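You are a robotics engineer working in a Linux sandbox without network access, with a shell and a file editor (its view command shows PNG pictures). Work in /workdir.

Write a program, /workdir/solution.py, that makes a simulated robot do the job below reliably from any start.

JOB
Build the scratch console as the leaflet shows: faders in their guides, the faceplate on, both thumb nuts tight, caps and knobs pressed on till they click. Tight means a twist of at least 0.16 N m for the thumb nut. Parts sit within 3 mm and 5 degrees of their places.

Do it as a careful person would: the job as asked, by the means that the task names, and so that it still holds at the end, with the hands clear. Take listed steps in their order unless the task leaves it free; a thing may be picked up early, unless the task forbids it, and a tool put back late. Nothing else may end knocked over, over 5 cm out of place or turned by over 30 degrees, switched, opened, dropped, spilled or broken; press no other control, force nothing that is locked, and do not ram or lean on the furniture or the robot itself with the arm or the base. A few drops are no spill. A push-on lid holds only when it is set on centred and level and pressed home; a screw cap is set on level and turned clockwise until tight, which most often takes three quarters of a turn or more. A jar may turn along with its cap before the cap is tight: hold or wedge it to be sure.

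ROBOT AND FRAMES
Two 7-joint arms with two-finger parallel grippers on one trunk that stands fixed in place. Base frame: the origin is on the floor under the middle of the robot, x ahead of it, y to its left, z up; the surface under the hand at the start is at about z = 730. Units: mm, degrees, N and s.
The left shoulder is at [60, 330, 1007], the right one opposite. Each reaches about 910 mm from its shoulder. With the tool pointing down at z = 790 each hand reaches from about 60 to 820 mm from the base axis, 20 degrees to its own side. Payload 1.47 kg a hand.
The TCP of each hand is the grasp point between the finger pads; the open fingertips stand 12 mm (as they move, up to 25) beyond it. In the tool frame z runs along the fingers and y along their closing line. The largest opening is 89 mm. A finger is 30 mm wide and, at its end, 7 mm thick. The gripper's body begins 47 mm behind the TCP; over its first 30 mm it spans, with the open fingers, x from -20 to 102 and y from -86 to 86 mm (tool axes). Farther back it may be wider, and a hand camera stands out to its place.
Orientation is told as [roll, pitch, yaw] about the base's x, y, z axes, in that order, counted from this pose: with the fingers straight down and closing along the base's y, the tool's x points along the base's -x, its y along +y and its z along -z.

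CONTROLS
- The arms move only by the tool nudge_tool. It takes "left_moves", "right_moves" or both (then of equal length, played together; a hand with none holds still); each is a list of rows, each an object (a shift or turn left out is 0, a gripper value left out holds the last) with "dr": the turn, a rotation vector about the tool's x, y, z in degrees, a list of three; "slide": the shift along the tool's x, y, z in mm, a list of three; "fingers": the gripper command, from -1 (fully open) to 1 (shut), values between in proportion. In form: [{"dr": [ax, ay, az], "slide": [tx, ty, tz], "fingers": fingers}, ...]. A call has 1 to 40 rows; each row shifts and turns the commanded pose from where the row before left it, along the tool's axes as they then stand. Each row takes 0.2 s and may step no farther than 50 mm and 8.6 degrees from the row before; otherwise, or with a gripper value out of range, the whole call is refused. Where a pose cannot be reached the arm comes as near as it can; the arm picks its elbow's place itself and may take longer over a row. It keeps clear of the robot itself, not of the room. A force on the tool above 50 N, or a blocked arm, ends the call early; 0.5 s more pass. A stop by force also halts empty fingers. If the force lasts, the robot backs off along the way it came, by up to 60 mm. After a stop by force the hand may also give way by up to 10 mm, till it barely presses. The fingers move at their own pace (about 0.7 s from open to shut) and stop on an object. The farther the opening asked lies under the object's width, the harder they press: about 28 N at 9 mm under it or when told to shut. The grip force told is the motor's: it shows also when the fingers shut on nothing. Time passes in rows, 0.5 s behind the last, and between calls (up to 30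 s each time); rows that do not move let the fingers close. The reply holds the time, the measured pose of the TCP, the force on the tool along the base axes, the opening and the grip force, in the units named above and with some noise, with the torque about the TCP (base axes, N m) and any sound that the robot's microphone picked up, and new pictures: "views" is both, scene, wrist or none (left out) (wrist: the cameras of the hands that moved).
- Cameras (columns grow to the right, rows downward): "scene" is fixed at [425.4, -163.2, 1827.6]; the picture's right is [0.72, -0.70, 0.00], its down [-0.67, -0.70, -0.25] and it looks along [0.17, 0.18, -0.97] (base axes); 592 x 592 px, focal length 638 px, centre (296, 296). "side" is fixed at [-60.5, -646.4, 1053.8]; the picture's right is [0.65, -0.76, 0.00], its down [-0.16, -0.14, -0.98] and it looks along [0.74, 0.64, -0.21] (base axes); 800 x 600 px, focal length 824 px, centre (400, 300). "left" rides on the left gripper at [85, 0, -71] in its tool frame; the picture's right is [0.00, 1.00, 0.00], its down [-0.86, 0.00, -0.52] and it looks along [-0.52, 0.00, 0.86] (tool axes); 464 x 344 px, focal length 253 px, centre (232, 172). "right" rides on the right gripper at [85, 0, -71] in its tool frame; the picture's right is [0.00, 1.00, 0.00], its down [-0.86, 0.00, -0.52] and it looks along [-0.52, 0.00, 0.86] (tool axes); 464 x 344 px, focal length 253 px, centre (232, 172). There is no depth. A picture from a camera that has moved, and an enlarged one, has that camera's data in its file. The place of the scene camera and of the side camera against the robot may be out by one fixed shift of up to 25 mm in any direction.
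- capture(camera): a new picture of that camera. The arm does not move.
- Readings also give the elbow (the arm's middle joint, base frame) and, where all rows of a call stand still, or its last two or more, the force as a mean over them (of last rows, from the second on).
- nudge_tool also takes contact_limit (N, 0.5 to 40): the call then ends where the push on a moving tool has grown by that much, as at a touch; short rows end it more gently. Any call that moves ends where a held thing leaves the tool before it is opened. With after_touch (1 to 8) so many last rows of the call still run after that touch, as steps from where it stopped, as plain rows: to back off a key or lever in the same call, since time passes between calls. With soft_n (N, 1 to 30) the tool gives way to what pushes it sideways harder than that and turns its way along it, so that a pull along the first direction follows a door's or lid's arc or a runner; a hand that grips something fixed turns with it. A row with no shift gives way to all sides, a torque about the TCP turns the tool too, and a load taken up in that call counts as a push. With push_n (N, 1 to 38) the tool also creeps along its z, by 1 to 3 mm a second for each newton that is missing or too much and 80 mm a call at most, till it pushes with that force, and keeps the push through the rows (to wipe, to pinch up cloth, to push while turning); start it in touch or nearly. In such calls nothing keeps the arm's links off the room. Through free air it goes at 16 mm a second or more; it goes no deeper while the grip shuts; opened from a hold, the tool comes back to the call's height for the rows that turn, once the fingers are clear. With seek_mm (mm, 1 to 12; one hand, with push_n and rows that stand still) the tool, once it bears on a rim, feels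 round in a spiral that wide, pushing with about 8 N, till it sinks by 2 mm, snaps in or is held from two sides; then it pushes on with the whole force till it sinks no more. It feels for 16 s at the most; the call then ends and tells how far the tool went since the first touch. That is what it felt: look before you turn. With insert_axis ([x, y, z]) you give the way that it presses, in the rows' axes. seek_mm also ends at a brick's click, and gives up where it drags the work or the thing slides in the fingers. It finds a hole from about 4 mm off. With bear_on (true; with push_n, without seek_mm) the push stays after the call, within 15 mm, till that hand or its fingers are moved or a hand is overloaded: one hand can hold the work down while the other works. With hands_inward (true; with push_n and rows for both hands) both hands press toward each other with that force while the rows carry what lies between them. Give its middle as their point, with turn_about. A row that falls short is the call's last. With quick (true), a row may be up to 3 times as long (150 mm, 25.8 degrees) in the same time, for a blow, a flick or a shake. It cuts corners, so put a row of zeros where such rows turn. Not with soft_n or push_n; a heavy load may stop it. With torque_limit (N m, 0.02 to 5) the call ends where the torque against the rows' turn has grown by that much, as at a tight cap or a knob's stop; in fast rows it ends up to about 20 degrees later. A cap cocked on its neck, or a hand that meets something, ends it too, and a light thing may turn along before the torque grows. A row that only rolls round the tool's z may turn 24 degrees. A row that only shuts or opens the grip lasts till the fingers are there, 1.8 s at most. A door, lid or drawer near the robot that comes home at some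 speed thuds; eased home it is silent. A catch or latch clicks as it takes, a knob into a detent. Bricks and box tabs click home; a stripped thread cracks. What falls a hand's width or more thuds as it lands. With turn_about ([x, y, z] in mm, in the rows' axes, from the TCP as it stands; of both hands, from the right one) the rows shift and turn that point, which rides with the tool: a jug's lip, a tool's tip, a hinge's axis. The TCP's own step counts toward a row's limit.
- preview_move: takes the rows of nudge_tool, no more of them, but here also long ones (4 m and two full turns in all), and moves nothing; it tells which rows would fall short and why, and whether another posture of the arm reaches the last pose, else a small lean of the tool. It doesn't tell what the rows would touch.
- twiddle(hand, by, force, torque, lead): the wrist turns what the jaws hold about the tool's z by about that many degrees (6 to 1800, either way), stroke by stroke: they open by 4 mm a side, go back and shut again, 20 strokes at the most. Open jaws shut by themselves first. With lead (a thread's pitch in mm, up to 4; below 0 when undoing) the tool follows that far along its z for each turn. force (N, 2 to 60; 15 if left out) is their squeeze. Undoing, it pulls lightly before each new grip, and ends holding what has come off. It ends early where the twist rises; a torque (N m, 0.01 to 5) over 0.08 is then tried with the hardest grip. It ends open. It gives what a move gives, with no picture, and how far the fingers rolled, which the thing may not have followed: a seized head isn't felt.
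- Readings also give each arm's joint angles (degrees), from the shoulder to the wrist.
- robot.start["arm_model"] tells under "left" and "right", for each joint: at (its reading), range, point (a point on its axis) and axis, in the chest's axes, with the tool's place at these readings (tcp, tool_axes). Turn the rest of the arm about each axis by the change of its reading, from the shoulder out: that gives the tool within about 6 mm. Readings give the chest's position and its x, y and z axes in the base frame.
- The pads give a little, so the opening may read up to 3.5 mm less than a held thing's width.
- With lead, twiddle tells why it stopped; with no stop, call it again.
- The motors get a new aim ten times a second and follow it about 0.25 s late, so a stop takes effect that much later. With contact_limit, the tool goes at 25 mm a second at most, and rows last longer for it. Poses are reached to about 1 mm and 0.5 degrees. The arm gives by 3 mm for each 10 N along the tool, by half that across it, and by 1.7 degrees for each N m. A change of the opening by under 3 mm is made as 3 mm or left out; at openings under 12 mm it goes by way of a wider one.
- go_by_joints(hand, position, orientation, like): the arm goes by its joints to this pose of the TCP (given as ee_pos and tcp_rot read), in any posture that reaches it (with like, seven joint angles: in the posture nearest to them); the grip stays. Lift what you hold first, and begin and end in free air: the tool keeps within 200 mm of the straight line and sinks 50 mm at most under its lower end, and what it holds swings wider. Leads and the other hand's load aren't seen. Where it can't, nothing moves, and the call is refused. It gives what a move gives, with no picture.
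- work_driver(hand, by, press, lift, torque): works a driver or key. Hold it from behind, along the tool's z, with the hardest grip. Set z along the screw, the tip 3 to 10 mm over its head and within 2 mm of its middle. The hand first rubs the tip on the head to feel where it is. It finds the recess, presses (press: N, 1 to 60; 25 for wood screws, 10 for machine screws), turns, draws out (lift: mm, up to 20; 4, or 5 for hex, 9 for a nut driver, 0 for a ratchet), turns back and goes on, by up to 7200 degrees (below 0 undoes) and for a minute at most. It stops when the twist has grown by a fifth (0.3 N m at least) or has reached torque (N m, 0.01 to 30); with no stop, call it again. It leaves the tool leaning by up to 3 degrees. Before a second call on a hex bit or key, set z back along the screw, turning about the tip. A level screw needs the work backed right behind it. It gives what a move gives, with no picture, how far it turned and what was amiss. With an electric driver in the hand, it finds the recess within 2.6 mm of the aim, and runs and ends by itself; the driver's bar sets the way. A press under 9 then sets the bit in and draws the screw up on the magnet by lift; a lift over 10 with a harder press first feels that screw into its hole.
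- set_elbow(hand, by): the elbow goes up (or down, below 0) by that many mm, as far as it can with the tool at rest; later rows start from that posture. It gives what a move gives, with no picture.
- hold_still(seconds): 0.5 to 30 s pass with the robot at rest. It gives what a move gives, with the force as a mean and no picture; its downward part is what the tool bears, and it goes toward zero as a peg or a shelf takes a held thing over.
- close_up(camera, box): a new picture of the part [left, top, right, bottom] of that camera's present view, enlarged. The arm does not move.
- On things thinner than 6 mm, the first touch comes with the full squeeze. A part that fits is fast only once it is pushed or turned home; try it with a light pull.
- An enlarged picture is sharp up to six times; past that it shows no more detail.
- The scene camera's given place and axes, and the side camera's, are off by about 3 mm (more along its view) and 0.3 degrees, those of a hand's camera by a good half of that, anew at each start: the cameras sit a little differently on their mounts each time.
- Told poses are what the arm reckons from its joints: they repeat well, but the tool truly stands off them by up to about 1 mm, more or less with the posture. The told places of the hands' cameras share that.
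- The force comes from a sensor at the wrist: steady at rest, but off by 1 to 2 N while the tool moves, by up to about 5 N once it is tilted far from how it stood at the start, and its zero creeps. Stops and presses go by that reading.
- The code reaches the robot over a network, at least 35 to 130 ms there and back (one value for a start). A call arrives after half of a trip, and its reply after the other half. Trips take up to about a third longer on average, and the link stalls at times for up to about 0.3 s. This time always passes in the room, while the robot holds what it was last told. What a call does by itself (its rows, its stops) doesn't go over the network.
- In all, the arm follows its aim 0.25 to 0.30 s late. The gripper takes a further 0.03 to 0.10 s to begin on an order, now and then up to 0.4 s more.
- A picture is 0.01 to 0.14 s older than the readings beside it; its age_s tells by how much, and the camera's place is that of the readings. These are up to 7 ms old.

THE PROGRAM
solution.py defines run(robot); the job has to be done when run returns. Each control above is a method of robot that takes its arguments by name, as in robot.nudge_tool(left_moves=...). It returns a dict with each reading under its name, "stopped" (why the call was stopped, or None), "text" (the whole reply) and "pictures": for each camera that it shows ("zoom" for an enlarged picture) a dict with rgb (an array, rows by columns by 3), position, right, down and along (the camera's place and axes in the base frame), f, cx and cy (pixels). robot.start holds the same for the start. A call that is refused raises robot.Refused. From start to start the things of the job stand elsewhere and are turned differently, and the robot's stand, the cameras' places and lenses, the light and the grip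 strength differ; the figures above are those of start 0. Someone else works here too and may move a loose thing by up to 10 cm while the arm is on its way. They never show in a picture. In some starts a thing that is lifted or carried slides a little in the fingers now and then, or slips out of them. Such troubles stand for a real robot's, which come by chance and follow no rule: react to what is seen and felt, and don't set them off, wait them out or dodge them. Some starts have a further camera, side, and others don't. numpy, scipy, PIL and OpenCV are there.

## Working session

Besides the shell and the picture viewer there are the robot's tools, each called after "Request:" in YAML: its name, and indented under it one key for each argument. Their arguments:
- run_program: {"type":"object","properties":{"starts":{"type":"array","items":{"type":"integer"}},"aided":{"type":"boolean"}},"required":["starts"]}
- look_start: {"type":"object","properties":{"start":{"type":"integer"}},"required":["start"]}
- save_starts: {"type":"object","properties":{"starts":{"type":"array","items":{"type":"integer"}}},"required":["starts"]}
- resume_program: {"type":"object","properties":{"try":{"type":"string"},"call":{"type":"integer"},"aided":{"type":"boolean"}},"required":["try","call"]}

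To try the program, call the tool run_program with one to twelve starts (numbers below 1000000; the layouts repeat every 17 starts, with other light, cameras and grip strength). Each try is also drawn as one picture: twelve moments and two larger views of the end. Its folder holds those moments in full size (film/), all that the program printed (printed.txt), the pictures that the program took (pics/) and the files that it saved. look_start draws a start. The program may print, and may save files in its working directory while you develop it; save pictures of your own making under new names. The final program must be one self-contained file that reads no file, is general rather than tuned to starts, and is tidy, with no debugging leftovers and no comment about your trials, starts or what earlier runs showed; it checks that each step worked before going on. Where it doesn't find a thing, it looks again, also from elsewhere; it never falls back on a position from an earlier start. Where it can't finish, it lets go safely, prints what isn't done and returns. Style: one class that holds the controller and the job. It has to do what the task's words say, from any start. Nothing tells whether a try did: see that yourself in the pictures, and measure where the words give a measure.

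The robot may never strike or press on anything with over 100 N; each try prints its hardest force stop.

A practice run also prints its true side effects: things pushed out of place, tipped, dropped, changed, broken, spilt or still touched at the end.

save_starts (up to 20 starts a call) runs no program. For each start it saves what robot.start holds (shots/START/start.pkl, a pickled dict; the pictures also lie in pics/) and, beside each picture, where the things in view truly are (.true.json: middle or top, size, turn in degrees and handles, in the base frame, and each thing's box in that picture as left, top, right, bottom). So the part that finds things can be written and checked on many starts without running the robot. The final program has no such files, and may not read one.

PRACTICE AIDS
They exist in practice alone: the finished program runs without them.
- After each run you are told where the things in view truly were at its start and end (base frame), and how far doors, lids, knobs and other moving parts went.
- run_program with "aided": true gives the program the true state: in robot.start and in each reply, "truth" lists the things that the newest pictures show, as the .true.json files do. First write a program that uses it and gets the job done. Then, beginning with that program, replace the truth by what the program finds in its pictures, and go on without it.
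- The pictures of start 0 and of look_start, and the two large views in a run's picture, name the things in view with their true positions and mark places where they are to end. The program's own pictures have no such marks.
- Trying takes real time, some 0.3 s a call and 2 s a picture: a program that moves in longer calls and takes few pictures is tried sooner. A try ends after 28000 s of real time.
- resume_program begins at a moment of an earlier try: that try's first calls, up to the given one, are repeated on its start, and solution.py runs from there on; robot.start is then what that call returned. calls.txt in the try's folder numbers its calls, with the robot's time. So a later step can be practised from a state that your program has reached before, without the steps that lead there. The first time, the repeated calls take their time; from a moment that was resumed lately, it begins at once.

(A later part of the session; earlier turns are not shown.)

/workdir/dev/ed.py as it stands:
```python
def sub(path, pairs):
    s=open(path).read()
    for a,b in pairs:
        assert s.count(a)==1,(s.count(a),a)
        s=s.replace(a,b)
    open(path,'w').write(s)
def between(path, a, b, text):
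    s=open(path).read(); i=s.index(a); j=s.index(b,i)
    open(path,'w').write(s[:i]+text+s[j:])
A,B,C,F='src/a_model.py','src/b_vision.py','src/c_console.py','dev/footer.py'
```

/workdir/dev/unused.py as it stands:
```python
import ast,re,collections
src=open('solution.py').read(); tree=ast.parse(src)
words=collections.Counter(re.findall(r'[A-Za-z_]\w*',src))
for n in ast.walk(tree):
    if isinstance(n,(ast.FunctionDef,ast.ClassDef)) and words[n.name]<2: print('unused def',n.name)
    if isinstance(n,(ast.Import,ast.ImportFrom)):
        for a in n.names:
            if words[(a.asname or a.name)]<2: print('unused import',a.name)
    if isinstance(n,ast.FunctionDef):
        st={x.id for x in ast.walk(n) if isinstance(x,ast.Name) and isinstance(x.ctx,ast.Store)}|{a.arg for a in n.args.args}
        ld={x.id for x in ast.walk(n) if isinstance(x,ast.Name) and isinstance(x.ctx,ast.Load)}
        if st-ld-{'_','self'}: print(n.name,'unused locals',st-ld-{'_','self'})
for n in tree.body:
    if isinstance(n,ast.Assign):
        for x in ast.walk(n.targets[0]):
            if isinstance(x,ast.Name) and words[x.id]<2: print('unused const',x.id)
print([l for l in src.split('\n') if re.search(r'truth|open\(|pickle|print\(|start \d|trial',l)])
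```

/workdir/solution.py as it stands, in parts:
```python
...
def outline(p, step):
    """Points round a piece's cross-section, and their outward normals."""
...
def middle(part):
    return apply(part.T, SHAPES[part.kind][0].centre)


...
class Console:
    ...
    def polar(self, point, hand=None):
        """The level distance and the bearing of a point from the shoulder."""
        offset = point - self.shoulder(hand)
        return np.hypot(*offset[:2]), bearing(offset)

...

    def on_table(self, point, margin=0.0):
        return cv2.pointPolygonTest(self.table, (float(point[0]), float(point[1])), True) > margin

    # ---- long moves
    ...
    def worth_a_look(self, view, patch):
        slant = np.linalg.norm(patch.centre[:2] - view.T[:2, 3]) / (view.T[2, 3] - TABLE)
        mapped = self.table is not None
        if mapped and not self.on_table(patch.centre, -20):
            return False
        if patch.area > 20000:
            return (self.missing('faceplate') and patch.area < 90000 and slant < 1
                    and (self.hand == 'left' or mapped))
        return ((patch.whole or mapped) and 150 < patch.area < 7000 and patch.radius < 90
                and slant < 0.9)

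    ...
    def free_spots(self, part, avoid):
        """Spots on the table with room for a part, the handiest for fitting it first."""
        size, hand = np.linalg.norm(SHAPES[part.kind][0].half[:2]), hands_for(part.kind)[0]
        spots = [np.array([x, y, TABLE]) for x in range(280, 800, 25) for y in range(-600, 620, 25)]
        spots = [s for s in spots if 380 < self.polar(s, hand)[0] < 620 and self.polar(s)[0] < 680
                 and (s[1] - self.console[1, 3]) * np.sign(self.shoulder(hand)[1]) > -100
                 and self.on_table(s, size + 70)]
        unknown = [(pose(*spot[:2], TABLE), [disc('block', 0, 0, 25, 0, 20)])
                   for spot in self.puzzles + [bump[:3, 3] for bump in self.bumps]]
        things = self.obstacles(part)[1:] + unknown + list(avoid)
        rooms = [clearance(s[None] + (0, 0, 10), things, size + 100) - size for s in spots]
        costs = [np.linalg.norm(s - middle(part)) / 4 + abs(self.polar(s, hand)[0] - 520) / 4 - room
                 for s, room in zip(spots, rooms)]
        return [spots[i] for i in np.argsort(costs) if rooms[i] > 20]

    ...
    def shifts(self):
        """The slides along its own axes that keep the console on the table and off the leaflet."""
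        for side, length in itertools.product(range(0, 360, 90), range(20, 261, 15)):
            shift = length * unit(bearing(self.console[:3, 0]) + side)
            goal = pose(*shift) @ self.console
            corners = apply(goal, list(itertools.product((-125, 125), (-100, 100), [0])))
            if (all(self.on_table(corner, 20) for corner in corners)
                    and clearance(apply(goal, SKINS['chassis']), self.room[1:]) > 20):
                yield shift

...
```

```bash
cd /workdir && cat > tmp/e.py <<'EOF'
import sys
sys.path.insert(0,'dev')
from ed import *
sub(C,[
("""    def on_table(self, point, margin=0.0):
        return cv2.pointPolygonTest(self.table, (float(point[0]), float(point[1])), True) > margin
""","""    def from_edge(self, point):
        \"\"\"How far a point lies inside the table's outline.\"\"\"
        return cv2.pointPolygonTest(self.table, (float(point[0]), float(point[1])), True)
"""),
("if mapped and not self.on_table(patch.centre, -20):","if mapped and self.from_edge(patch.centre) < -20:"),
("and self.on_table(s, size + 70)]","and self.from_edge(s) > size + 70]"),
("""        costs = [np.linalg.norm(s - middle(part)) / 4 + abs(self.polar(s, hand)[0] - 520) / 4 - room
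                 for s, room in zip(spots, rooms)]""",
"""        costs = [np.linalg.norm(s - middle(part)) / 4 + abs(self.polar(s, hand)[0] - 520) / 4 - room
                 + max(170 - self.from_edge(s), 0) / 2 for s, room in zip(spots, rooms)]"""),
("if (all(self.on_table(corner, 20) for corner in corners)","if (min(map(self.from_edge, corners)) > 20"),
])
EOF
python3 tmp/e.py; grep -n "on_table\|from_edge" src/*.py dev/*.py | head -20; cat dev/build.sh; dev/build.sh; python3 dev/unused.py; awk 'length>100' solution.py; grep -n -i "truth\|pickle\|debug" solution.py; wc -l solution.py; sed -n 1,60p dev/plan.py
```

```text
src/c_console.py:185:    def from_edge(self, point):
src/c_console.py:393:        if mapped and self.from_edge(patch.centre) < -20:
src/c_console.py:687:                 and self.from_edge(s) > size + 70]
src/c_console.py:693:                 + max(170 - self.from_edge(s), 0) / 2 for s, room in zip(spots, rooms)]
src/c_console.py:884:            if (min(map(self.from_edge, corners)) > 20
dev/edges.py:14:        if self.on_table(spot, size - 5) and self.reaches(goal) and self.reaches(raised(goal, 60)) and self.room_for(goal, 50) > 2.5:
dev/junk.py:16:        old=[p for p in patches(v,~wood&~known) if c.on_table(p.centre,0 if p.whole else 45) and c.worth_a_look(v,p)]
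dev/t21.py:18:            if not p.whole and 150<p.area<7000 and p.radius<90 and slant<0.9 and c.on_table(p.centre):
#!/bin/bash
# dev/build.sh        -> final file;  dev/build.sh dev [extra.py] -> with the logging footer
cd /workdir
cat src/a_model.py src/b_vision.py src/c_*.py > solution.py
if [ "$1" = dev ]; then
  echo "
_LOUD = 'survey find_console calibrate fit fetch pick put_down move_aside inspect haul present enter_place press_with_fingertips tighten sitting resume recover reset_posture put_console_back study look_down make_room'.split()" >> solution.py
  cat dev/footer.py >> solution.py
  [ -n "$2" ] && cat "$2" >> solution.py
fi
python3 -c "import ast;ast.parse(open('solution.py').read())"
unused def run
unused def __init__
["            print(f'Stopped: {trouble}. Not fitted:',", "            print('The console is built, but could not be slid back to where it stood.')", "            print('The console is built.')"]
1920 solution.py
"""offline planner coverage: plan.py kind n [console_x console_y done]"""
import sys, pickle, time
exec(open('src/a_model.py').read()+open('src/b_vision.py').read()+open('src/c_console.py').read())
np.set_printoptions(suppress=True,precision=1,linewidth=170)
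def make(cx=560,cy=0,done=4):
    robot=SimpleNamespace(start=pickle.load(open('shots/0/start.pkl','rb')))
    c=Console(robot); c.console=pose(cx,cy,TABLE); c.done=STEPS[:done]
    for s in c.done: c.pieces+=s.pieces
    c.table=np.array([(225,-540),(1050,-540),(1050,800),(225,800)],np.float32)
    c.room=[(pose(z=TABLE),[piece('block',0,0,3000,3000,-100,GRAZE-MARGIN),piece('block',0,-790,3000,100,0,1000),piece('block',1250,0,100,3000,0,1000)]),
            (pose(900,0,TABLE)@turn(y=17),[piece('block',60,0,63,215,-10,275)])]
    return c
def solve(c,part,step):
    trace=[]
    for _ in range(8):
        c.hand=hands_for(part.kind)[0]; part.sure=True
        if c.fitting_grasp(part,step): return trace,True
        for c.hand in hands_for(part.kind):
            plan=c.moving_plan(part)
            if plan: break
        if not plan:
            def haul(shift): c.console=pose(*shift)@c.console; trace.append('haul%s'%shift[:2].round())
            c.haul=haul
            try: c.make_room(part); continue
            except RuntimeError: return trace,False
        g,goal=plan; part.T=goal@g.hold; part.T=levelling(part.kind,part.T,middle(part))@part.T; part.T=raised(part.T,TABLE-underside(part))
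        trace.append(c.hand[0]+'%.0f'%part.T[2,2])
    return trace,False
if __name__=='__main__':
    rng=np.random.default_rng(); c=make(*map(int,sys.argv[3:])); kind=sys.argv[1]; step=next(s for s in STEPS if s.kind==kind)
    n=0; t0=time.time(); import collections; cnt=collections.Counter()
    while n<int(sys.argv[2]):
        k=rng.integers(len(RESTS[kind])); x,y=(rng.uniform(240,880),rng.uniform(-530,350)) if rng.random()<0.3 else c.console[:2,3]+rng.uniform(-1,1,2)*(175,150)
        on=abs(x-c.console[0,3])<115 and abs(y-c.console[1,3])<90
        z=TABLE+(DECK if c.plate_on() else rng.choice([BOARD,GUIDE]))*on
        part=SimpleNamespace(kind=kind,T=pose(x,y,z,rng.uniform(0,360))@RESTS[kind][k][0])
        if clearance(apply(part.T,SKINS[kind]),c.obstacles()[1:])<-0.01: continue
        n+=1; c.parts=[part]; C0=c.console; tr,ok=solve(c,part,step); c.console=C0; cnt[len(tr) if ok else 'fail']+=1
        if not ok or len(tr)>4 or 'haul' in str(tr): print('FAIL' if not ok else 'long',k,round(x),round(y),round(z-TABLE),tr)
    print(kind,cnt,'%.1fs each'%((time.time()-t0)/n))
```

```bash
cd /workdir && sed -i 's/self.on_table(spot, size - 5)/self.from_edge(spot) > size - 5/' dev/edges.py && export OMP_NUM_THREADS=1; nproc; (timeout 400 python3 dev/plan.py "channel cap" 25 2>&1 | tail -8) & (timeout 400 python3 dev/plan.py "channel fader" 20 560 0 0 2>&1 | tail -8) & (timeout 400 python3 dev/plan.py "thumb nut" 20 2>&1 | tail -8) & wait; grep -n "kind" src/a_model.py | head -20
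```

```text
1
channel fader Counter({0: 7, 1: 7, 2: 6}) 0.3s each
channel cap Counter({2: 11, 1: 5, 3: 4, 0: 4, 4: 1}) 0.4s each
long 3 710 30 0 ['haul[-95.   0.]', 'r0', 'r1']
long 3 710 68 0 ['haul[-95.   0.]', 'l-0', 'r-0', 'r1']
thumb nut Counter({2: 11, 3: 4, 1: 2, 0: 2, 4: 1}) 1.0s each
148:    for kind, x, y, yaw in GUIDES:
149:        length, width = SHAPES[kind][0].half[:2] + 3.6
260:def is_round(kind):
261:    return kind.endswith(('knob', 'nut'))
264:def levelling(kind, T, centre):
266:    if is_round(kind):
274:def resting_poses(kind):
276:    if kind in ('faceplate', 'chassis'):
278:    elif kind.endswith('fader'):
280:    elif is_round(kind):
282:        ways += [(turn(y=53), 360)] if kind == 'thumb nut' else []
285:    return [(set_on_level(kind, R), period) for R, period in ways]
288:def leaning_poses(kind):
290:    if kind == 'faceplate':
292:    ways = [turn(x=45), turn(y=150)] if kind.endswith('fader') else [turn(y=45), turn(y=135)]
293:    return [(set_on_level(kind, R), 360) for R in ways]
296:def set_on_level(kind, R):
298:    points = apply(R, SKINS[kind])
299:    return pose(*-apply(R, SHAPES[kind][0].centre)[:2], -points[:, 2].min()) @ R
302:def make_step(kind, x, y, yaw, seat, entry):
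```

```bash
cd /workdir && rm -rf tmp/src_034 && cp -r src tmp/src_034 && dev/build.sh && tail -5 solution.py
```

```text
        self.attempt(self.travel, self.parking())


def run(robot):
    Console(robot).build()
```

Request:
run_program:
  starts: [119,120,121,122,123,124,125,126,127,128,129,130]

```text
start 119: the program ran to its end; ended at 1198 s after 525 calls; force stops 0; side effects: none; picture: runs/034_start119/film.png
truly, at the start (base frame, mm): channel fader middle [546.0, -285.0, 751.0], turned 167.0 degrees; channel fader middle [478.0, -3.0, 751.0], turned -42.0 degrees; crossfader middle [797.0, -221.0, 751.0], turned -42.0 degrees; faceplate middle [665.0, 322.0, 740.0], turned -173.0 degrees; channel fader cap middle [570.0, -144.0, 736.0], turned 129.0 degrees; channel fader cap middle [602.0, -300.0, 736.0], turned 147.0 degrees; crossfader cap middle [700.0, -309.0, 736.0], turned 80.0 degrees; thumb nut middle [651.0, -85.0, 739.0], turned 5.0 degrees; thumb nut middle [743.0, -111.0, 739.0], turned -20.0 degrees; filter knob middle [463.0, -317.0, 740.0], turned -91.0 degrees; master knob middle [706.0, -235.0, 740.0], turned -176.0 degrees; filter knob middle [725.0, -191.0, 740.0], turned 47.0 degrees; console chassis middle [680.0, 50.0, 773.0], turned -90.0 degrees
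truly, at the end (base frame, mm): channel fader middle [674.0, -4.0, 794.0], turned 88.0 degrees; channel fader middle [677.0, 105.0, 794.0], turned -92.0 degrees; crossfader middle [600.0, 52.0, 794.0], turned -2.0 degrees; faceplate middle [684.0, 50.0, 806.0], turned -91.0 degrees; channel fader cap middle [674.0, -4.0, 812.0], turned 88.0 degrees; channel fader cap middle [677.0, 105.0, 812.0], turned 88.0 degrees; crossfader cap middle [600.0, 52.0, 812.0], turned -2.0 degrees; thumb nut middle [787.0, -33.0, 807.0], turned -37.0 degrees; thumb nut middle [581.0, 133.0, 807.0], turned -20.0 degrees; filter knob middle [763.0, 96.0, 811.0], turned -48.0 degrees; master knob middle [762.0, 48.0, 811.0], turned -148.0 degrees; filter knob middle [760.0, 0.0, 811.0], turned 17.0 degrees
The console is built.

start 120: the program ran to its end; ended at 1183 s after 521 calls; force stops 0; side effects: none; picture: runs/034_start120/film.png
truly, at the start (base frame, mm): channel fader middle [503.0, 110.0, 751.0], turned 1.0 degrees; channel fader middle [464.0, -356.0, 751.0], turned -172.0 degrees; crossfader middle [683.0, -272.0, 751.0], turned 25.0 degrees; faceplate middle [714.0, 415.0, 740.0], turned 125.0 degrees; channel fader cap middle [710.0, -160.0, 736.0], turned -75.0 degrees; channel fader cap middle [559.0, -224.0, 736.0], turned 10.0 degrees; crossfader cap middle [454.0, -104.0, 736.0], turned -148.0 degrees; thumb nut middle [630.0, -359.0, 739.0], turned -8.0 degrees; thumb nut middle [857.0, -283.0, 739.0], turned 118.0 degrees; filter knob middle [580.0, -323.0, 740.0], turned -29.0 degrees; master knob middle [638.0, -190.0, 740.0], turned 125.0 degrees; filter knob middle [439.0, -47.0, 740.0], turned 41.0 degrees; console chassis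 middle [680.0, 50.0, 773.0], turned -90.0 degrees
truly, at the end (base frame, mm): channel fader middle [672.0, -4.0, 794.0], turned -91.0 degrees; channel fader middle [675.0, 105.0, 794.0], turned -91.0 degrees; crossfader middle [598.0, 52.0, 794.0], turned 179.0 degrees; faceplate middle [682.0, 51.0, 806.0], turned -91.0 degrees; channel fader cap middle [672.0, -4.0, 812.0], turned -91.0 degrees; channel fader cap middle [675.0, 105.0, 812.0], turned 89.0 degrees; crossfader cap middle [598.0, 52.0, 812.0], turned -1.0 degrees; thumb nut middle [785.0, -32.0, 807.0], turned -5.0 degrees; thumb nut middle [579.0, 133.0, 807.0], turned 106.0 degrees; filter knob middle [759.0, 1.0, 811.0], turned -45.0 degrees; master knob middle [760.0, 49.0, 811.0], turned 138.0 degrees; filter knob middle [761.0, 97.0, 811.0], turned 41.0 degrees
The console is built.

start 121: the program ran to its end; ended at 1095 s after 443 calls; force stops 0; side effects: none; picture: runs/034_start121/film.png
truly, at the start (base frame, mm): channel fader middle [529.0, -217.0, 751.0], turned -40.0 degrees; channel fader middle [427.0, -237.0, 751.0], turned 107.0 degrees; crossfader middle [598.0, -306.0, 751.0], turned -106.0 degrees; faceplate middle [462.0, 211.0, 740.0], turned 99.0 degrees; channel fader cap middle [701.0, -474.0, 736.0], turned -27.0 degrees; channel fader cap middle [727.0, -180.0, 736.0], turned 99.0 degrees; crossfader cap middle [714.0, -235.0, 736.0], turned 11.0 degrees; thumb nut middle [347.0, -453.0, 739.0], turned -107.0 degrees; thumb nut middle [714.0, -413.0, 739.0], turned -95.0 degrees; filter knob middle [603.0, -201.0, 740.0], turned 145.0 degrees; master knob middle [407.0, -139.0, 740.0], turned 51.0 degrees; filter knob middle [468.0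, -338.0, 740.0], turned 40.0 degrees; console chassis middle [580.0, -50.0, 773.0], turned -90.0 degrees
truly, at the end (base frame, mm): channel fader middle [572.0, -105.0, 794.0], turned -90.0 degrees; channel fader middle [572.0, 6.0, 794.0], turned 90.0 degrees; crossfader middle [496.0, -50.0, 794.0], turned 0.0 degrees; faceplate middle [580.0, -50.0, 806.0], turned -90.0 degrees; channel fader cap middle [572.0, 6.0, 812.0], turned -90.0 degrees; channel fader cap middle [572.0, -105.0, 812.0], turned 90.0 degrees; crossfader cap middle [496.0, -50.0, 812.0], turned 0.0 degrees; thumb nut middle [685.0, -130.0, 807.0], turned -88.0 degrees; thumb nut middle [475.0, 30.0, 807.0], turned -73.0 degrees; filter knob middle [658.0, -98.0, 811.0], turned 56.0 degrees; master knob middle [658.0, -50.0, 811.0], turned 47.0 degrees; filter knob middle [658.0, -2.0, 811.0], turned 72.0 degrees
The console is built.

start 122: the program ran to its end; ended at 1205 s after 538 calls; force stops 0; side effects: none; picture: runs/034_start122/film.png
truly, at the start (base frame, mm): channel fader middle [718.0, -178.0, 751.0], turned -17.0 degrees; channel fader middle [624.0, -210.0, 751.0], turned -163.0 degrees; crossfader middle [771.0, -281.0, 751.0], turned 94.0 degrees; faceplate middle [534.0, 310.0, 740.0], turned 54.0 degrees; channel fader cap middle [530.0, -279.0, 736.0], turned -127.0 degrees; channel fader cap middle [532.0, -179.0, 736.0], turned -137.0 degrees; crossfader cap middle [425.0, -34.0, 736.0], turned -138.0 degrees; thumb nut middle [337.0, -142.0, 739.0], turned 31.0 degrees; thumb nut middle [589.0, -330.0, 739.0], turned -18.0 degrees; filter knob middle [421.0, -224.0, 740.0], turned -6.0 degrees; master knob middle [823.0, -355.0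, 740.0], turned -150.0 degrees; filter knob middle [838.0, -58.0, 740.0], turned 56.0 degrees; console chassis middle [630.0, 0.0, 773.0], turned -90.0 degrees
truly, at the end (base frame, mm): channel fader middle [623.0, -56.0, 794.0], turned -90.0 degrees; channel fader middle [623.0, 54.0, 794.0], turned -90.0 degrees; crossfader middle [547.0, -1.0, 794.0], turned -180.0 degrees; faceplate middle [631.0, -1.0, 806.0], turned -90.0 degrees; channel fader cap middle [623.0, 54.0, 812.0], turned -90.0 degrees; channel fader cap middle [623.0, -56.0, 812.0], turned -90.0 degrees; crossfader cap middle [547.0, -1.0, 812.0], turned -179.0 degrees; thumb nut middle [736.0, -81.0, 807.0], turned -9.0 degrees; thumb nut middle [526.0, 79.0, 807.0], turned 4.0 degrees; filter knob middle [709.0, 47.0, 811.0], turned 14.0 degrees; master knob middle [709.0, -1.0, 811.0], turned -73.0 degrees; filter knob middle [709.0, -49.0, 811.0], turned 92.0 degrees
The console is built.

start 123: the program ran to its end; ended at 1249 s after 564 calls; force stops 0; side effects: none; picture: runs/034_start123/film.png
truly, at the start (base frame, mm): channel fader middle [451.0, -93.0, 751.0], turned -54.0 degrees; channel fader middle [505.0, -212.0, 751.0], turned 95.0 degrees; crossfader middle [744.0, -414.0, 751.0], turned 90.0 degrees; faceplate middle [611.0, 312.0, 740.0], turned -81.0 degrees; channel fader cap middle [523.0, -325.0, 736.0], turned 95.0 degrees; channel fader cap middle [629.0, -352.0, 736.0], turned -132.0 degrees; crossfader cap middle [784.0, -338.0, 736.0], turned -102.0 degrees; thumb nut middle [720.0, -253.0, 739.0], turned 137.0 degrees; thumb nut middle [599.0, -193.0, 739.0], turned 65.0 degrees; filter knob middle [574.0, -134.0, 740.0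], turned 164.0 degrees; master knob middle [481.0, -278.0, 740.0], turned -48.0 degrees; filter knob middle [584.0, -254.0, 740.0], turned -21.0 degrees; console chassis middle [680.0, 50.0, 773.0], turned -90.0 degrees
truly, at the end (base frame, mm): channel fader middle [667.0, -5.0, 794.0], turned -92.0 degrees; channel fader middle [670.0, 104.0, 794.0], turned 88.0 degrees; crossfader middle [593.0, 53.0, 794.0], turned 178.0 degrees; faceplate middle [677.0, 50.0, 806.0], turned -92.0 degrees; channel fader cap middle [670.0, 104.0, 812.0], turned 89.0 degrees; channel fader cap middle [667.0, -5.0, 812.0], turned -92.0 degrees; crossfader cap middle [593.0, 53.0, 812.0], turned -2.0 degrees; thumb nut middle [574.0, 133.0, 807.0], turned 158.0 degrees; thumb nut middle [779.0, -34.0, 807.0], turned 50.0 degrees; filter knob middle [753.0, -1.0, 811.0], turned 125.0 degrees; master knob middle [755.0, 47.0, 811.0], turned -15.0 degrees; filter knob middle [756.0, 95.0, 811.0], turned 7.0 degrees
The console is built.

start 124: the program ran to its end; ended at 1203 s after 464 calls; force stops 0; side effects: none; picture: runs/034_start124/film.png
truly, at the start (base frame, mm): channel fader middle [727.0, -283.0, 751.0], turned -71.0 degrees; channel fader middle [610.0, -296.0, 751.0], turned -85.0 degrees; crossfader middle [477.0, -227.0, 751.0], turned 22.0 degrees; faceplate middle [638.0, 292.0, 740.0], turned 171.0 degrees; channel fader cap middle [486.0, 79.0, 736.0], turned 75.0 degrees; channel fader cap middle [737.0, -149.0, 736.0], turned -43.0 degrees; crossfader cap middle [569.0, -240.0, 736.0], turned 167.0 degrees; thumb nut middle [547.0, -346.0, 739.0], turned -116.0 degrees; thumb nut middle [491.0, -531.0, 739.0], turned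 -35.0 degrees; filter knob middle [568.0, -509.0, 740.0], turned -66.0 degrees; master knob middle [414.0, -222.0, 740.0], turned -131.0 degrees; filter knob middle [614.0, -386.0, 740.0], turned -139.0 degrees; console chassis middle [580.0, -50.0, 773.0], turned -90.0 degrees
truly, at the end (base frame, mm): channel fader middle [572.0, -105.0, 794.0], turned -90.0 degrees; channel fader middle [572.0, 6.0, 794.0], turned -90.0 degrees; crossfader middle [496.0, -50.0, 794.0], turned -180.0 degrees; faceplate middle [580.0, -50.0, 806.0], turned -90.0 degrees; channel fader cap middle [572.0, 6.0, 812.0], turned 90.0 degrees; channel fader cap middle [572.0, -105.0, 812.0], turned -90.0 degrees; crossfader cap middle [496.0, -50.0, 812.0], turned 180.0 degrees; thumb nut middle [475.0, 30.0, 807.0], turned -92.0 degrees; thumb nut middle [685.0, -130.0, 807.0], turned -26.0 degrees; filter knob middle [658.0, -2.0, 811.0], turned -20.0 degrees; master knob middle [658.0, -50.0, 811.0], turned -112.0 degrees; filter knob middle [658.0, -98.0, 811.0], turned -156.0 degrees
The console is built.

start 125: the program ran to its end; ended at 1152 s after 497 calls; force stops 0; side effects: none; picture: runs/034_start125/film.png
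truly, at the start (base frame, mm): channel fader middle [676.0, -454.0, 751.0], turned 74.0 degrees; channel fader middle [725.0, -327.0, 751.0], turned 45.0 degrees; crossfader middle [715.0, -527.0, 751.0], turned 69.0 degrees; faceplate middle [635.0, 250.0, 740.0], turned 19.0 degrees; channel fader cap middle [557.0, -215.0, 736.0], turned -65.0 degrees; channel fader cap middle [391.0, -300.0, 736.0], turned -173.0 degrees; crossfader cap middle [470.0, -416.0, 736.0], turned -170.0 degrees; thumb nut middle [578.0, -367.0, 739.0], turned 84.0 degrees; thumb nut middle [570.0, -322.0, 739.0], turned 161.0 degrees; filter knob middle [558.0, -265.0, 740.0], turned -160.0 degrees; master knob middle [338.0, -178.0, 740.0], turned 49.0 degrees; filter knob middle [504.0, -491.0, 740.0], turned -128.0 degrees; console chassis middle [630.0, -50.0, 773.0], turned -90.0 degrees
truly, at the end (base frame, mm): channel fader middle [620.0, 5.0, 794.0], turned 91.0 degrees; channel fader middle [621.0, -104.0, 794.0], turned 91.0 degrees; crossfader middle [545.0, -51.0, 794.0], turned -179.0 degrees; faceplate middle [629.0, -50.0, 806.0], turned -90.0 degrees; channel fader cap middle [621.0, -104.0, 812.0], turned -90.0 degrees; channel fader cap middle [620.0, 5.0, 812.0], turned -89.0 degrees; crossfader cap middle [545.0, -51.0, 812.0], turned 1.0 degrees; thumb nut middle [523.0, 29.0, 807.0], turned 107.0 degrees; thumb nut middle [735.0, -128.0, 807.0], turned -170.0 degrees; filter knob middle [708.0, -97.0, 811.0], turned -173.0 degrees; master knob middle [707.0, -49.0, 811.0], turned 49.0 degrees; filter knob middle [706.0, -1.0, 811.0], turned -81.0 degrees
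The console is built.

start 126: the program ran to its end; ended at 1151 s after 529 calls; force stops 0; side effects: none; picture: runs/034_start126/film.png
truly, at the start (base frame, mm): channel fader middle [791.0, -77.0, 751.0], turned -102.0 degrees; channel fader middle [670.0, -84.0, 751.0], turned -26.0 degrees; crossfader middle [671.0, -178.0, 751.0], turned 117.0 degrees; faceplate middle [689.0, 437.0, 740.0], turned -128.0 degrees; channel fader cap middle [563.0, -220.0, 736.0], turned -97.0 degrees; channel fader cap middle [558.0, -277.0, 736.0], turned -10.0 degrees; crossfader cap middle [407.0, 51.0, 736.0], turned 110.0 degrees; thumb nut middle [727.0, -246.0, 739.0], turned 2.0 degrees; thumb nut middle [533.0, -64.0, 739.0], turned -72.0 degrees; filter knob middle [759.0, -174.0, 740.0], turned -142.0 degrees; master knob middle [811.0, -198.0, 740.0], turned -150.0 degrees; filter knob middle [594.0, -71.0, 740.0], turned -178.0 degrees; console chassis middle [680.0, 100.0, 773.0], turned -90.0 degrees
truly, at the end (base frame, mm): channel fader middle [670.0, 46.0, 794.0], turned -91.0 degrees; channel fader middle [672.0, 155.0, 794.0], turned -91.0 degrees; crossfader middle [596.0, 102.0, 794.0], turned 179.0 degrees; faceplate middle [680.0, 101.0, 806.0], turned -91.0 degrees; channel fader cap middle [672.0, 155.0, 812.0], turned -91.0 degrees; channel fader cap middle [670.0, 46.0, 812.0], turned -91.0 degrees; crossfader cap middle [596.0, 102.0, 812.0], turned 179.0 degrees; thumb nut middle [576.0, 182.0, 807.0], turned 38.0 degrees; thumb nut middle [783.0, 18.0, 807.0], turned -116.0 degrees; filter knob middle [757.0, 51.0, 811.0], turned -38.0 degrees; master knob middle [757.0, 99.0, 811.0], turned -152.0 degrees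; filter knob middle [758.0, 147.0, 811.0], turned 180.0 degrees
The console is built.

start 127: the program ran to its end; ended at 1090 s after 467 calls; force stops 0; side effects: none; picture: runs/034_start127/film.png
truly, at the start (base frame, mm): channel fader middle [724.0, -421.0, 751.0], turned 145.0 degrees; channel fader middle [730.0, -199.0, 751.0], turned -72.0 degrees; crossfader middle [482.0, -548.0, 751.0], turned -90.0 degrees; faceplate middle [580.0, 287.0, 740.0], turned 56.0 degrees; channel fader cap middle [519.0, 89.0, 736.0], turned -54.0 degrees; channel fader cap middle [450.0, -301.0, 736.0], turned -114.0 degrees; crossfader cap middle [520.0, -250.0, 736.0], turned 70.0 degrees; thumb nut middle [286.0, -97.0, 739.0], turned -44.0 degrees; thumb nut middle [394.0, -254.0, 739.0], turned -23.0 degrees; filter knob middle [652.0, -244.0, 740.0], turned 25.0 degrees; master knob middle [402.0, -166.0, 740.0], turned -118.0 degrees; filter knob middle [475.0, -218.0, 740.0], turned 164.0 degrees; console chassis middle [580.0, -50.0, 773.0], turned -90.0 degrees
truly, at the end (base frame, mm): channel fader middle [572.0, 6.0, 794.0], turned 90.0 degrees; channel fader middle [572.0, -104.0, 794.0], turned -90.0 degrees; crossfader middle [496.0, -49.0, 794.0], turned 0.0 degrees; faceplate middle [580.0, -50.0, 806.0], turned -90.0 degrees; channel fader cap middle [572.0, -104.0, 812.0], turned -90.0 degrees; channel fader cap middle [572.0, 6.0, 812.0], turned -90.0 degrees; crossfader cap middle [496.0, -49.0, 812.0], turned 180.0 degrees; thumb nut middle [685.0, -130.0, 807.0], turned -102.0 degrees; thumb nut middle [475.0, 30.0, 807.0], turned -16.0 degrees; filter knob middle [658.0, -98.0, 811.0], turned 10.0 degrees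; master knob middle [658.0, -50.0, 811.0], turned -117.0 degrees; filter knob middle [658.0, -2.0, 811.0], turned 168.0 degrees
The console is built.

start 128: the program ran to its end; ended at 1108 s after 471 calls; force stops 0; side effects: none; picture: runs/034_start128/film.png
truly, at the start (base frame, mm): channel fader middle [425.0, -326.0, 751.0], turned 134.0 degrees; channel fader middle [534.0, -412.0, 751.0], turned -46.0 degrees; crossfader middle [631.0, -349.0, 751.0], turned 44.0 degrees; faceplate middle [389.0, 192.0, 740.0], turned 84.0 degrees; channel fader cap middle [456.0, -479.0, 736.0], turned 55.0 degrees; channel fader cap middle [520.0, -272.0, 736.0], turned -55.0 degrees; crossfader cap middle [611.0, -520.0, 736.0], turned -168.0 degrees; thumb nut middle [398.0, -121.0, 739.0], turned -134.0 degrees; thumb nut middle [449.0, -251.0, 739.0], turned -24.0 degrees; filter knob middle [416.0, -29.0, 740.0], turned 37.0 degrees; master knob middle [617.0, -476.0, 740.0], turned -114.0 degrees; filter knob middle [782.0, -290.0, 740.0], turned -87.0 degrees; console chassis middle [580.0, -50.0, 773.0], turned -90.0 degrees
truly, at the end (base frame, mm): channel fader middle [572.0, 5.0, 794.0], turned 90.0 degrees; channel fader middle [572.0, -105.0, 794.0], turned -90.0 degrees; crossfader middle [496.0, -50.0, 794.0], turned -180.0 degrees; faceplate middle [580.0, -50.0, 806.0], turned -90.0 degrees; channel fader cap middle [572.0, -105.0, 812.0], turned 90.0 degrees; channel fader cap middle [572.0, 5.0, 812.0], turned -90.0 degrees; crossfader cap middle [496.0, -50.0, 812.0], turned 0.0 degrees; thumb nut middle [685.0, -130.0, 807.0], turned -177.0 degrees; thumb nut middle [475.0, 30.0, 807.0], turned -15.0 degrees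; filter knob middle [658.0, -2.0, 811.0], turned 50.0 degrees; master knob middle [658.0, -50.0, 811.0], turned -72.0 degrees; filter knob middle [658.0, -98.0, 811.0], turned -147.0 degrees
The console is built.

start 129: the program ran to its end; ended at 1123 s after 496 calls; force stops 0; side effects: none; picture: runs/034_start129/film.png
truly, at the start (base frame, mm): channel fader middle [688.0, -108.0, 751.0], turned 140.0 degrees; channel fader middle [640.0, -300.0, 751.0], turned 65.0 degrees; crossfader middle [379.0, -322.0, 751.0], turned -172.0 degrees; faceplate middle [484.0, 337.0, 740.0], turned -11.0 degrees; channel fader cap middle [589.0, -136.0, 736.0], turned -128.0 degrees; channel fader cap middle [697.0, -187.0, 736.0], turned 58.0 degrees; crossfader cap middle [487.0, -120.0, 736.0], turned 103.0 degrees; thumb nut middle [638.0, -215.0, 739.0], turned 126.0 degrees; thumb nut middle [554.0, -206.0, 739.0], turned 27.0 degrees; filter knob middle [541.0, -126.0, 740.0], turned -61.0 degrees; master knob middle [422.0, -207.0, 740.0], turned 44.0 degrees; filter knob middle [558.0, -262.0, 740.0], turned -101.0 degrees; console chassis middle [580.0, 50.0, 773.0], turned -90.0 degrees
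truly, at the end (base frame, mm): channel fader middle [570.0, -5.0, 794.0], turned 89.0 degrees; channel fader middle [572.0, 104.0, 794.0], turned 89.0 degrees; crossfader middle [496.0, 51.0, 794.0], turned -1.0 degrees; faceplate middle [579.0, 50.0, 806.0], turned -91.0 degrees; channel fader cap middle [572.0, 104.0, 812.0], turned -91.0 degrees; channel fader cap middle [570.0, -5.0, 812.0], turned -91.0 degrees; crossfader cap middle [496.0, 51.0, 812.0], turned -1.0 degrees; thumb nut middle [476.0, 132.0, 807.0], turned 149.0 degrees; thumb nut middle [683.0, -32.0, 807.0], turned 20.0 degrees; filter knob middle [657.0, 0.0, 811.0], turned -99.0 degrees; master knob middle [658.0, 48.0, 811.0], turned 57.0 degrees; filter knob middle [658.0, 96.0, 811.0], turned -71.0 degrees
The console is built.

start 130: the program ran to its end; ended at 1199 s after 534 calls; force stops 0; side effects: none; picture: runs/034_start130/film.png
truly, at the start (base frame, mm): channel fader middle [508.0, -68.0, 751.0], turned 178.0 degrees; channel fader middle [614.0, -209.0, 751.0], turned 109.0 degrees; crossfader middle [730.0, -321.0, 751.0], turned 134.0 degrees; faceplate middle [589.0, 449.0, 740.0], turned -57.0 degrees; channel fader cap middle [718.0, -191.0, 736.0], turned 36.0 degrees; channel fader cap middle [567.0, -114.0, 736.0], turned 71.0 degrees; crossfader cap middle [424.0, 132.0, 736.0], turned 67.0 degrees; thumb nut middle [413.0, 2.0, 739.0], turned 108.0 degrees; thumb nut middle [701.0, -94.0, 739.0], turned -72.0 degrees; filter knob middle [797.0, 26.0, 740.0], turned 166.0 degrees; master knob middle [521.0, -305.0, 740.0], turned -50.0 degrees; filter knob middle [748.0, -51.0, 740.0], turned 118.0 degrees; console chassis middle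 [630.0, 100.0, 773.0], turned -90.0 degrees
truly, at the end (base frame, mm): channel fader middle [620.0, 155.0, 794.0], turned 89.0 degrees; channel fader middle [619.0, 46.0, 794.0], turned 89.0 degrees; crossfader middle [544.0, 101.0, 794.0], turned 179.0 degrees; faceplate middle [628.0, 100.0, 806.0], turned -91.0 degrees; channel fader cap middle [619.0, 46.0, 812.0], turned 90.0 degrees; channel fader cap middle [620.0, 155.0, 812.0], turned 90.0 degrees; crossfader cap middle [544.0, 101.0, 812.0], turned 179.0 degrees; thumb nut middle [732.0, 19.0, 807.0], turned 71.0 degrees; thumb nut middle [524.0, 182.0, 807.0], turned -49.0 degrees; filter knob middle [705.0, 52.0, 811.0], turned 177.0 degrees; master knob middle [706.0, 100.0, 811.0], turned -4.0 degrees; filter knob middle [707.0, 148.0, 811.0], turned 109.0 degrees
The console is built.
```

```bash
cd /workdir && ls runs/034_start119 && head -5 runs/034_start119/calls.txt | cut -c1-300 && for s in 119 120 121 122 123 124 125 126 127 128 129 130; do echo -n "$s: "; grep -c "twiddle" runs/034_start$s/calls.txt | tr '\n' ' '; grep -c -i "left the tool" runs/034_start$s/calls.txt | tr '\n' ' '; grep -c -i "thud" runs/034_start$s/calls.txt | tr '\n' ' '; grep -c -i "seek" runs/034_start$s/calls.txt; done
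```

```text
calls.txt
film
film.png
pics
printed.txt
solution.py
1 3.8 s go_by_joints
2 7.7 s go_by_joints
3 9.3 s nudge_tool
4 13.7 s nudge_tool
5 13.8 s capture
119: 6 0 0 0
120: 6 0 0 0
121: 6 0 0 0
122: 6 0 0 0
123: 6 0 0 0
124: 6 0 0 0
125: 6 0 0 0
126: 6 0 0 0
127: 6 0 0 0
128: 6 0 0 0
129: 6 0 0 0
130: 6 0 0 0
```

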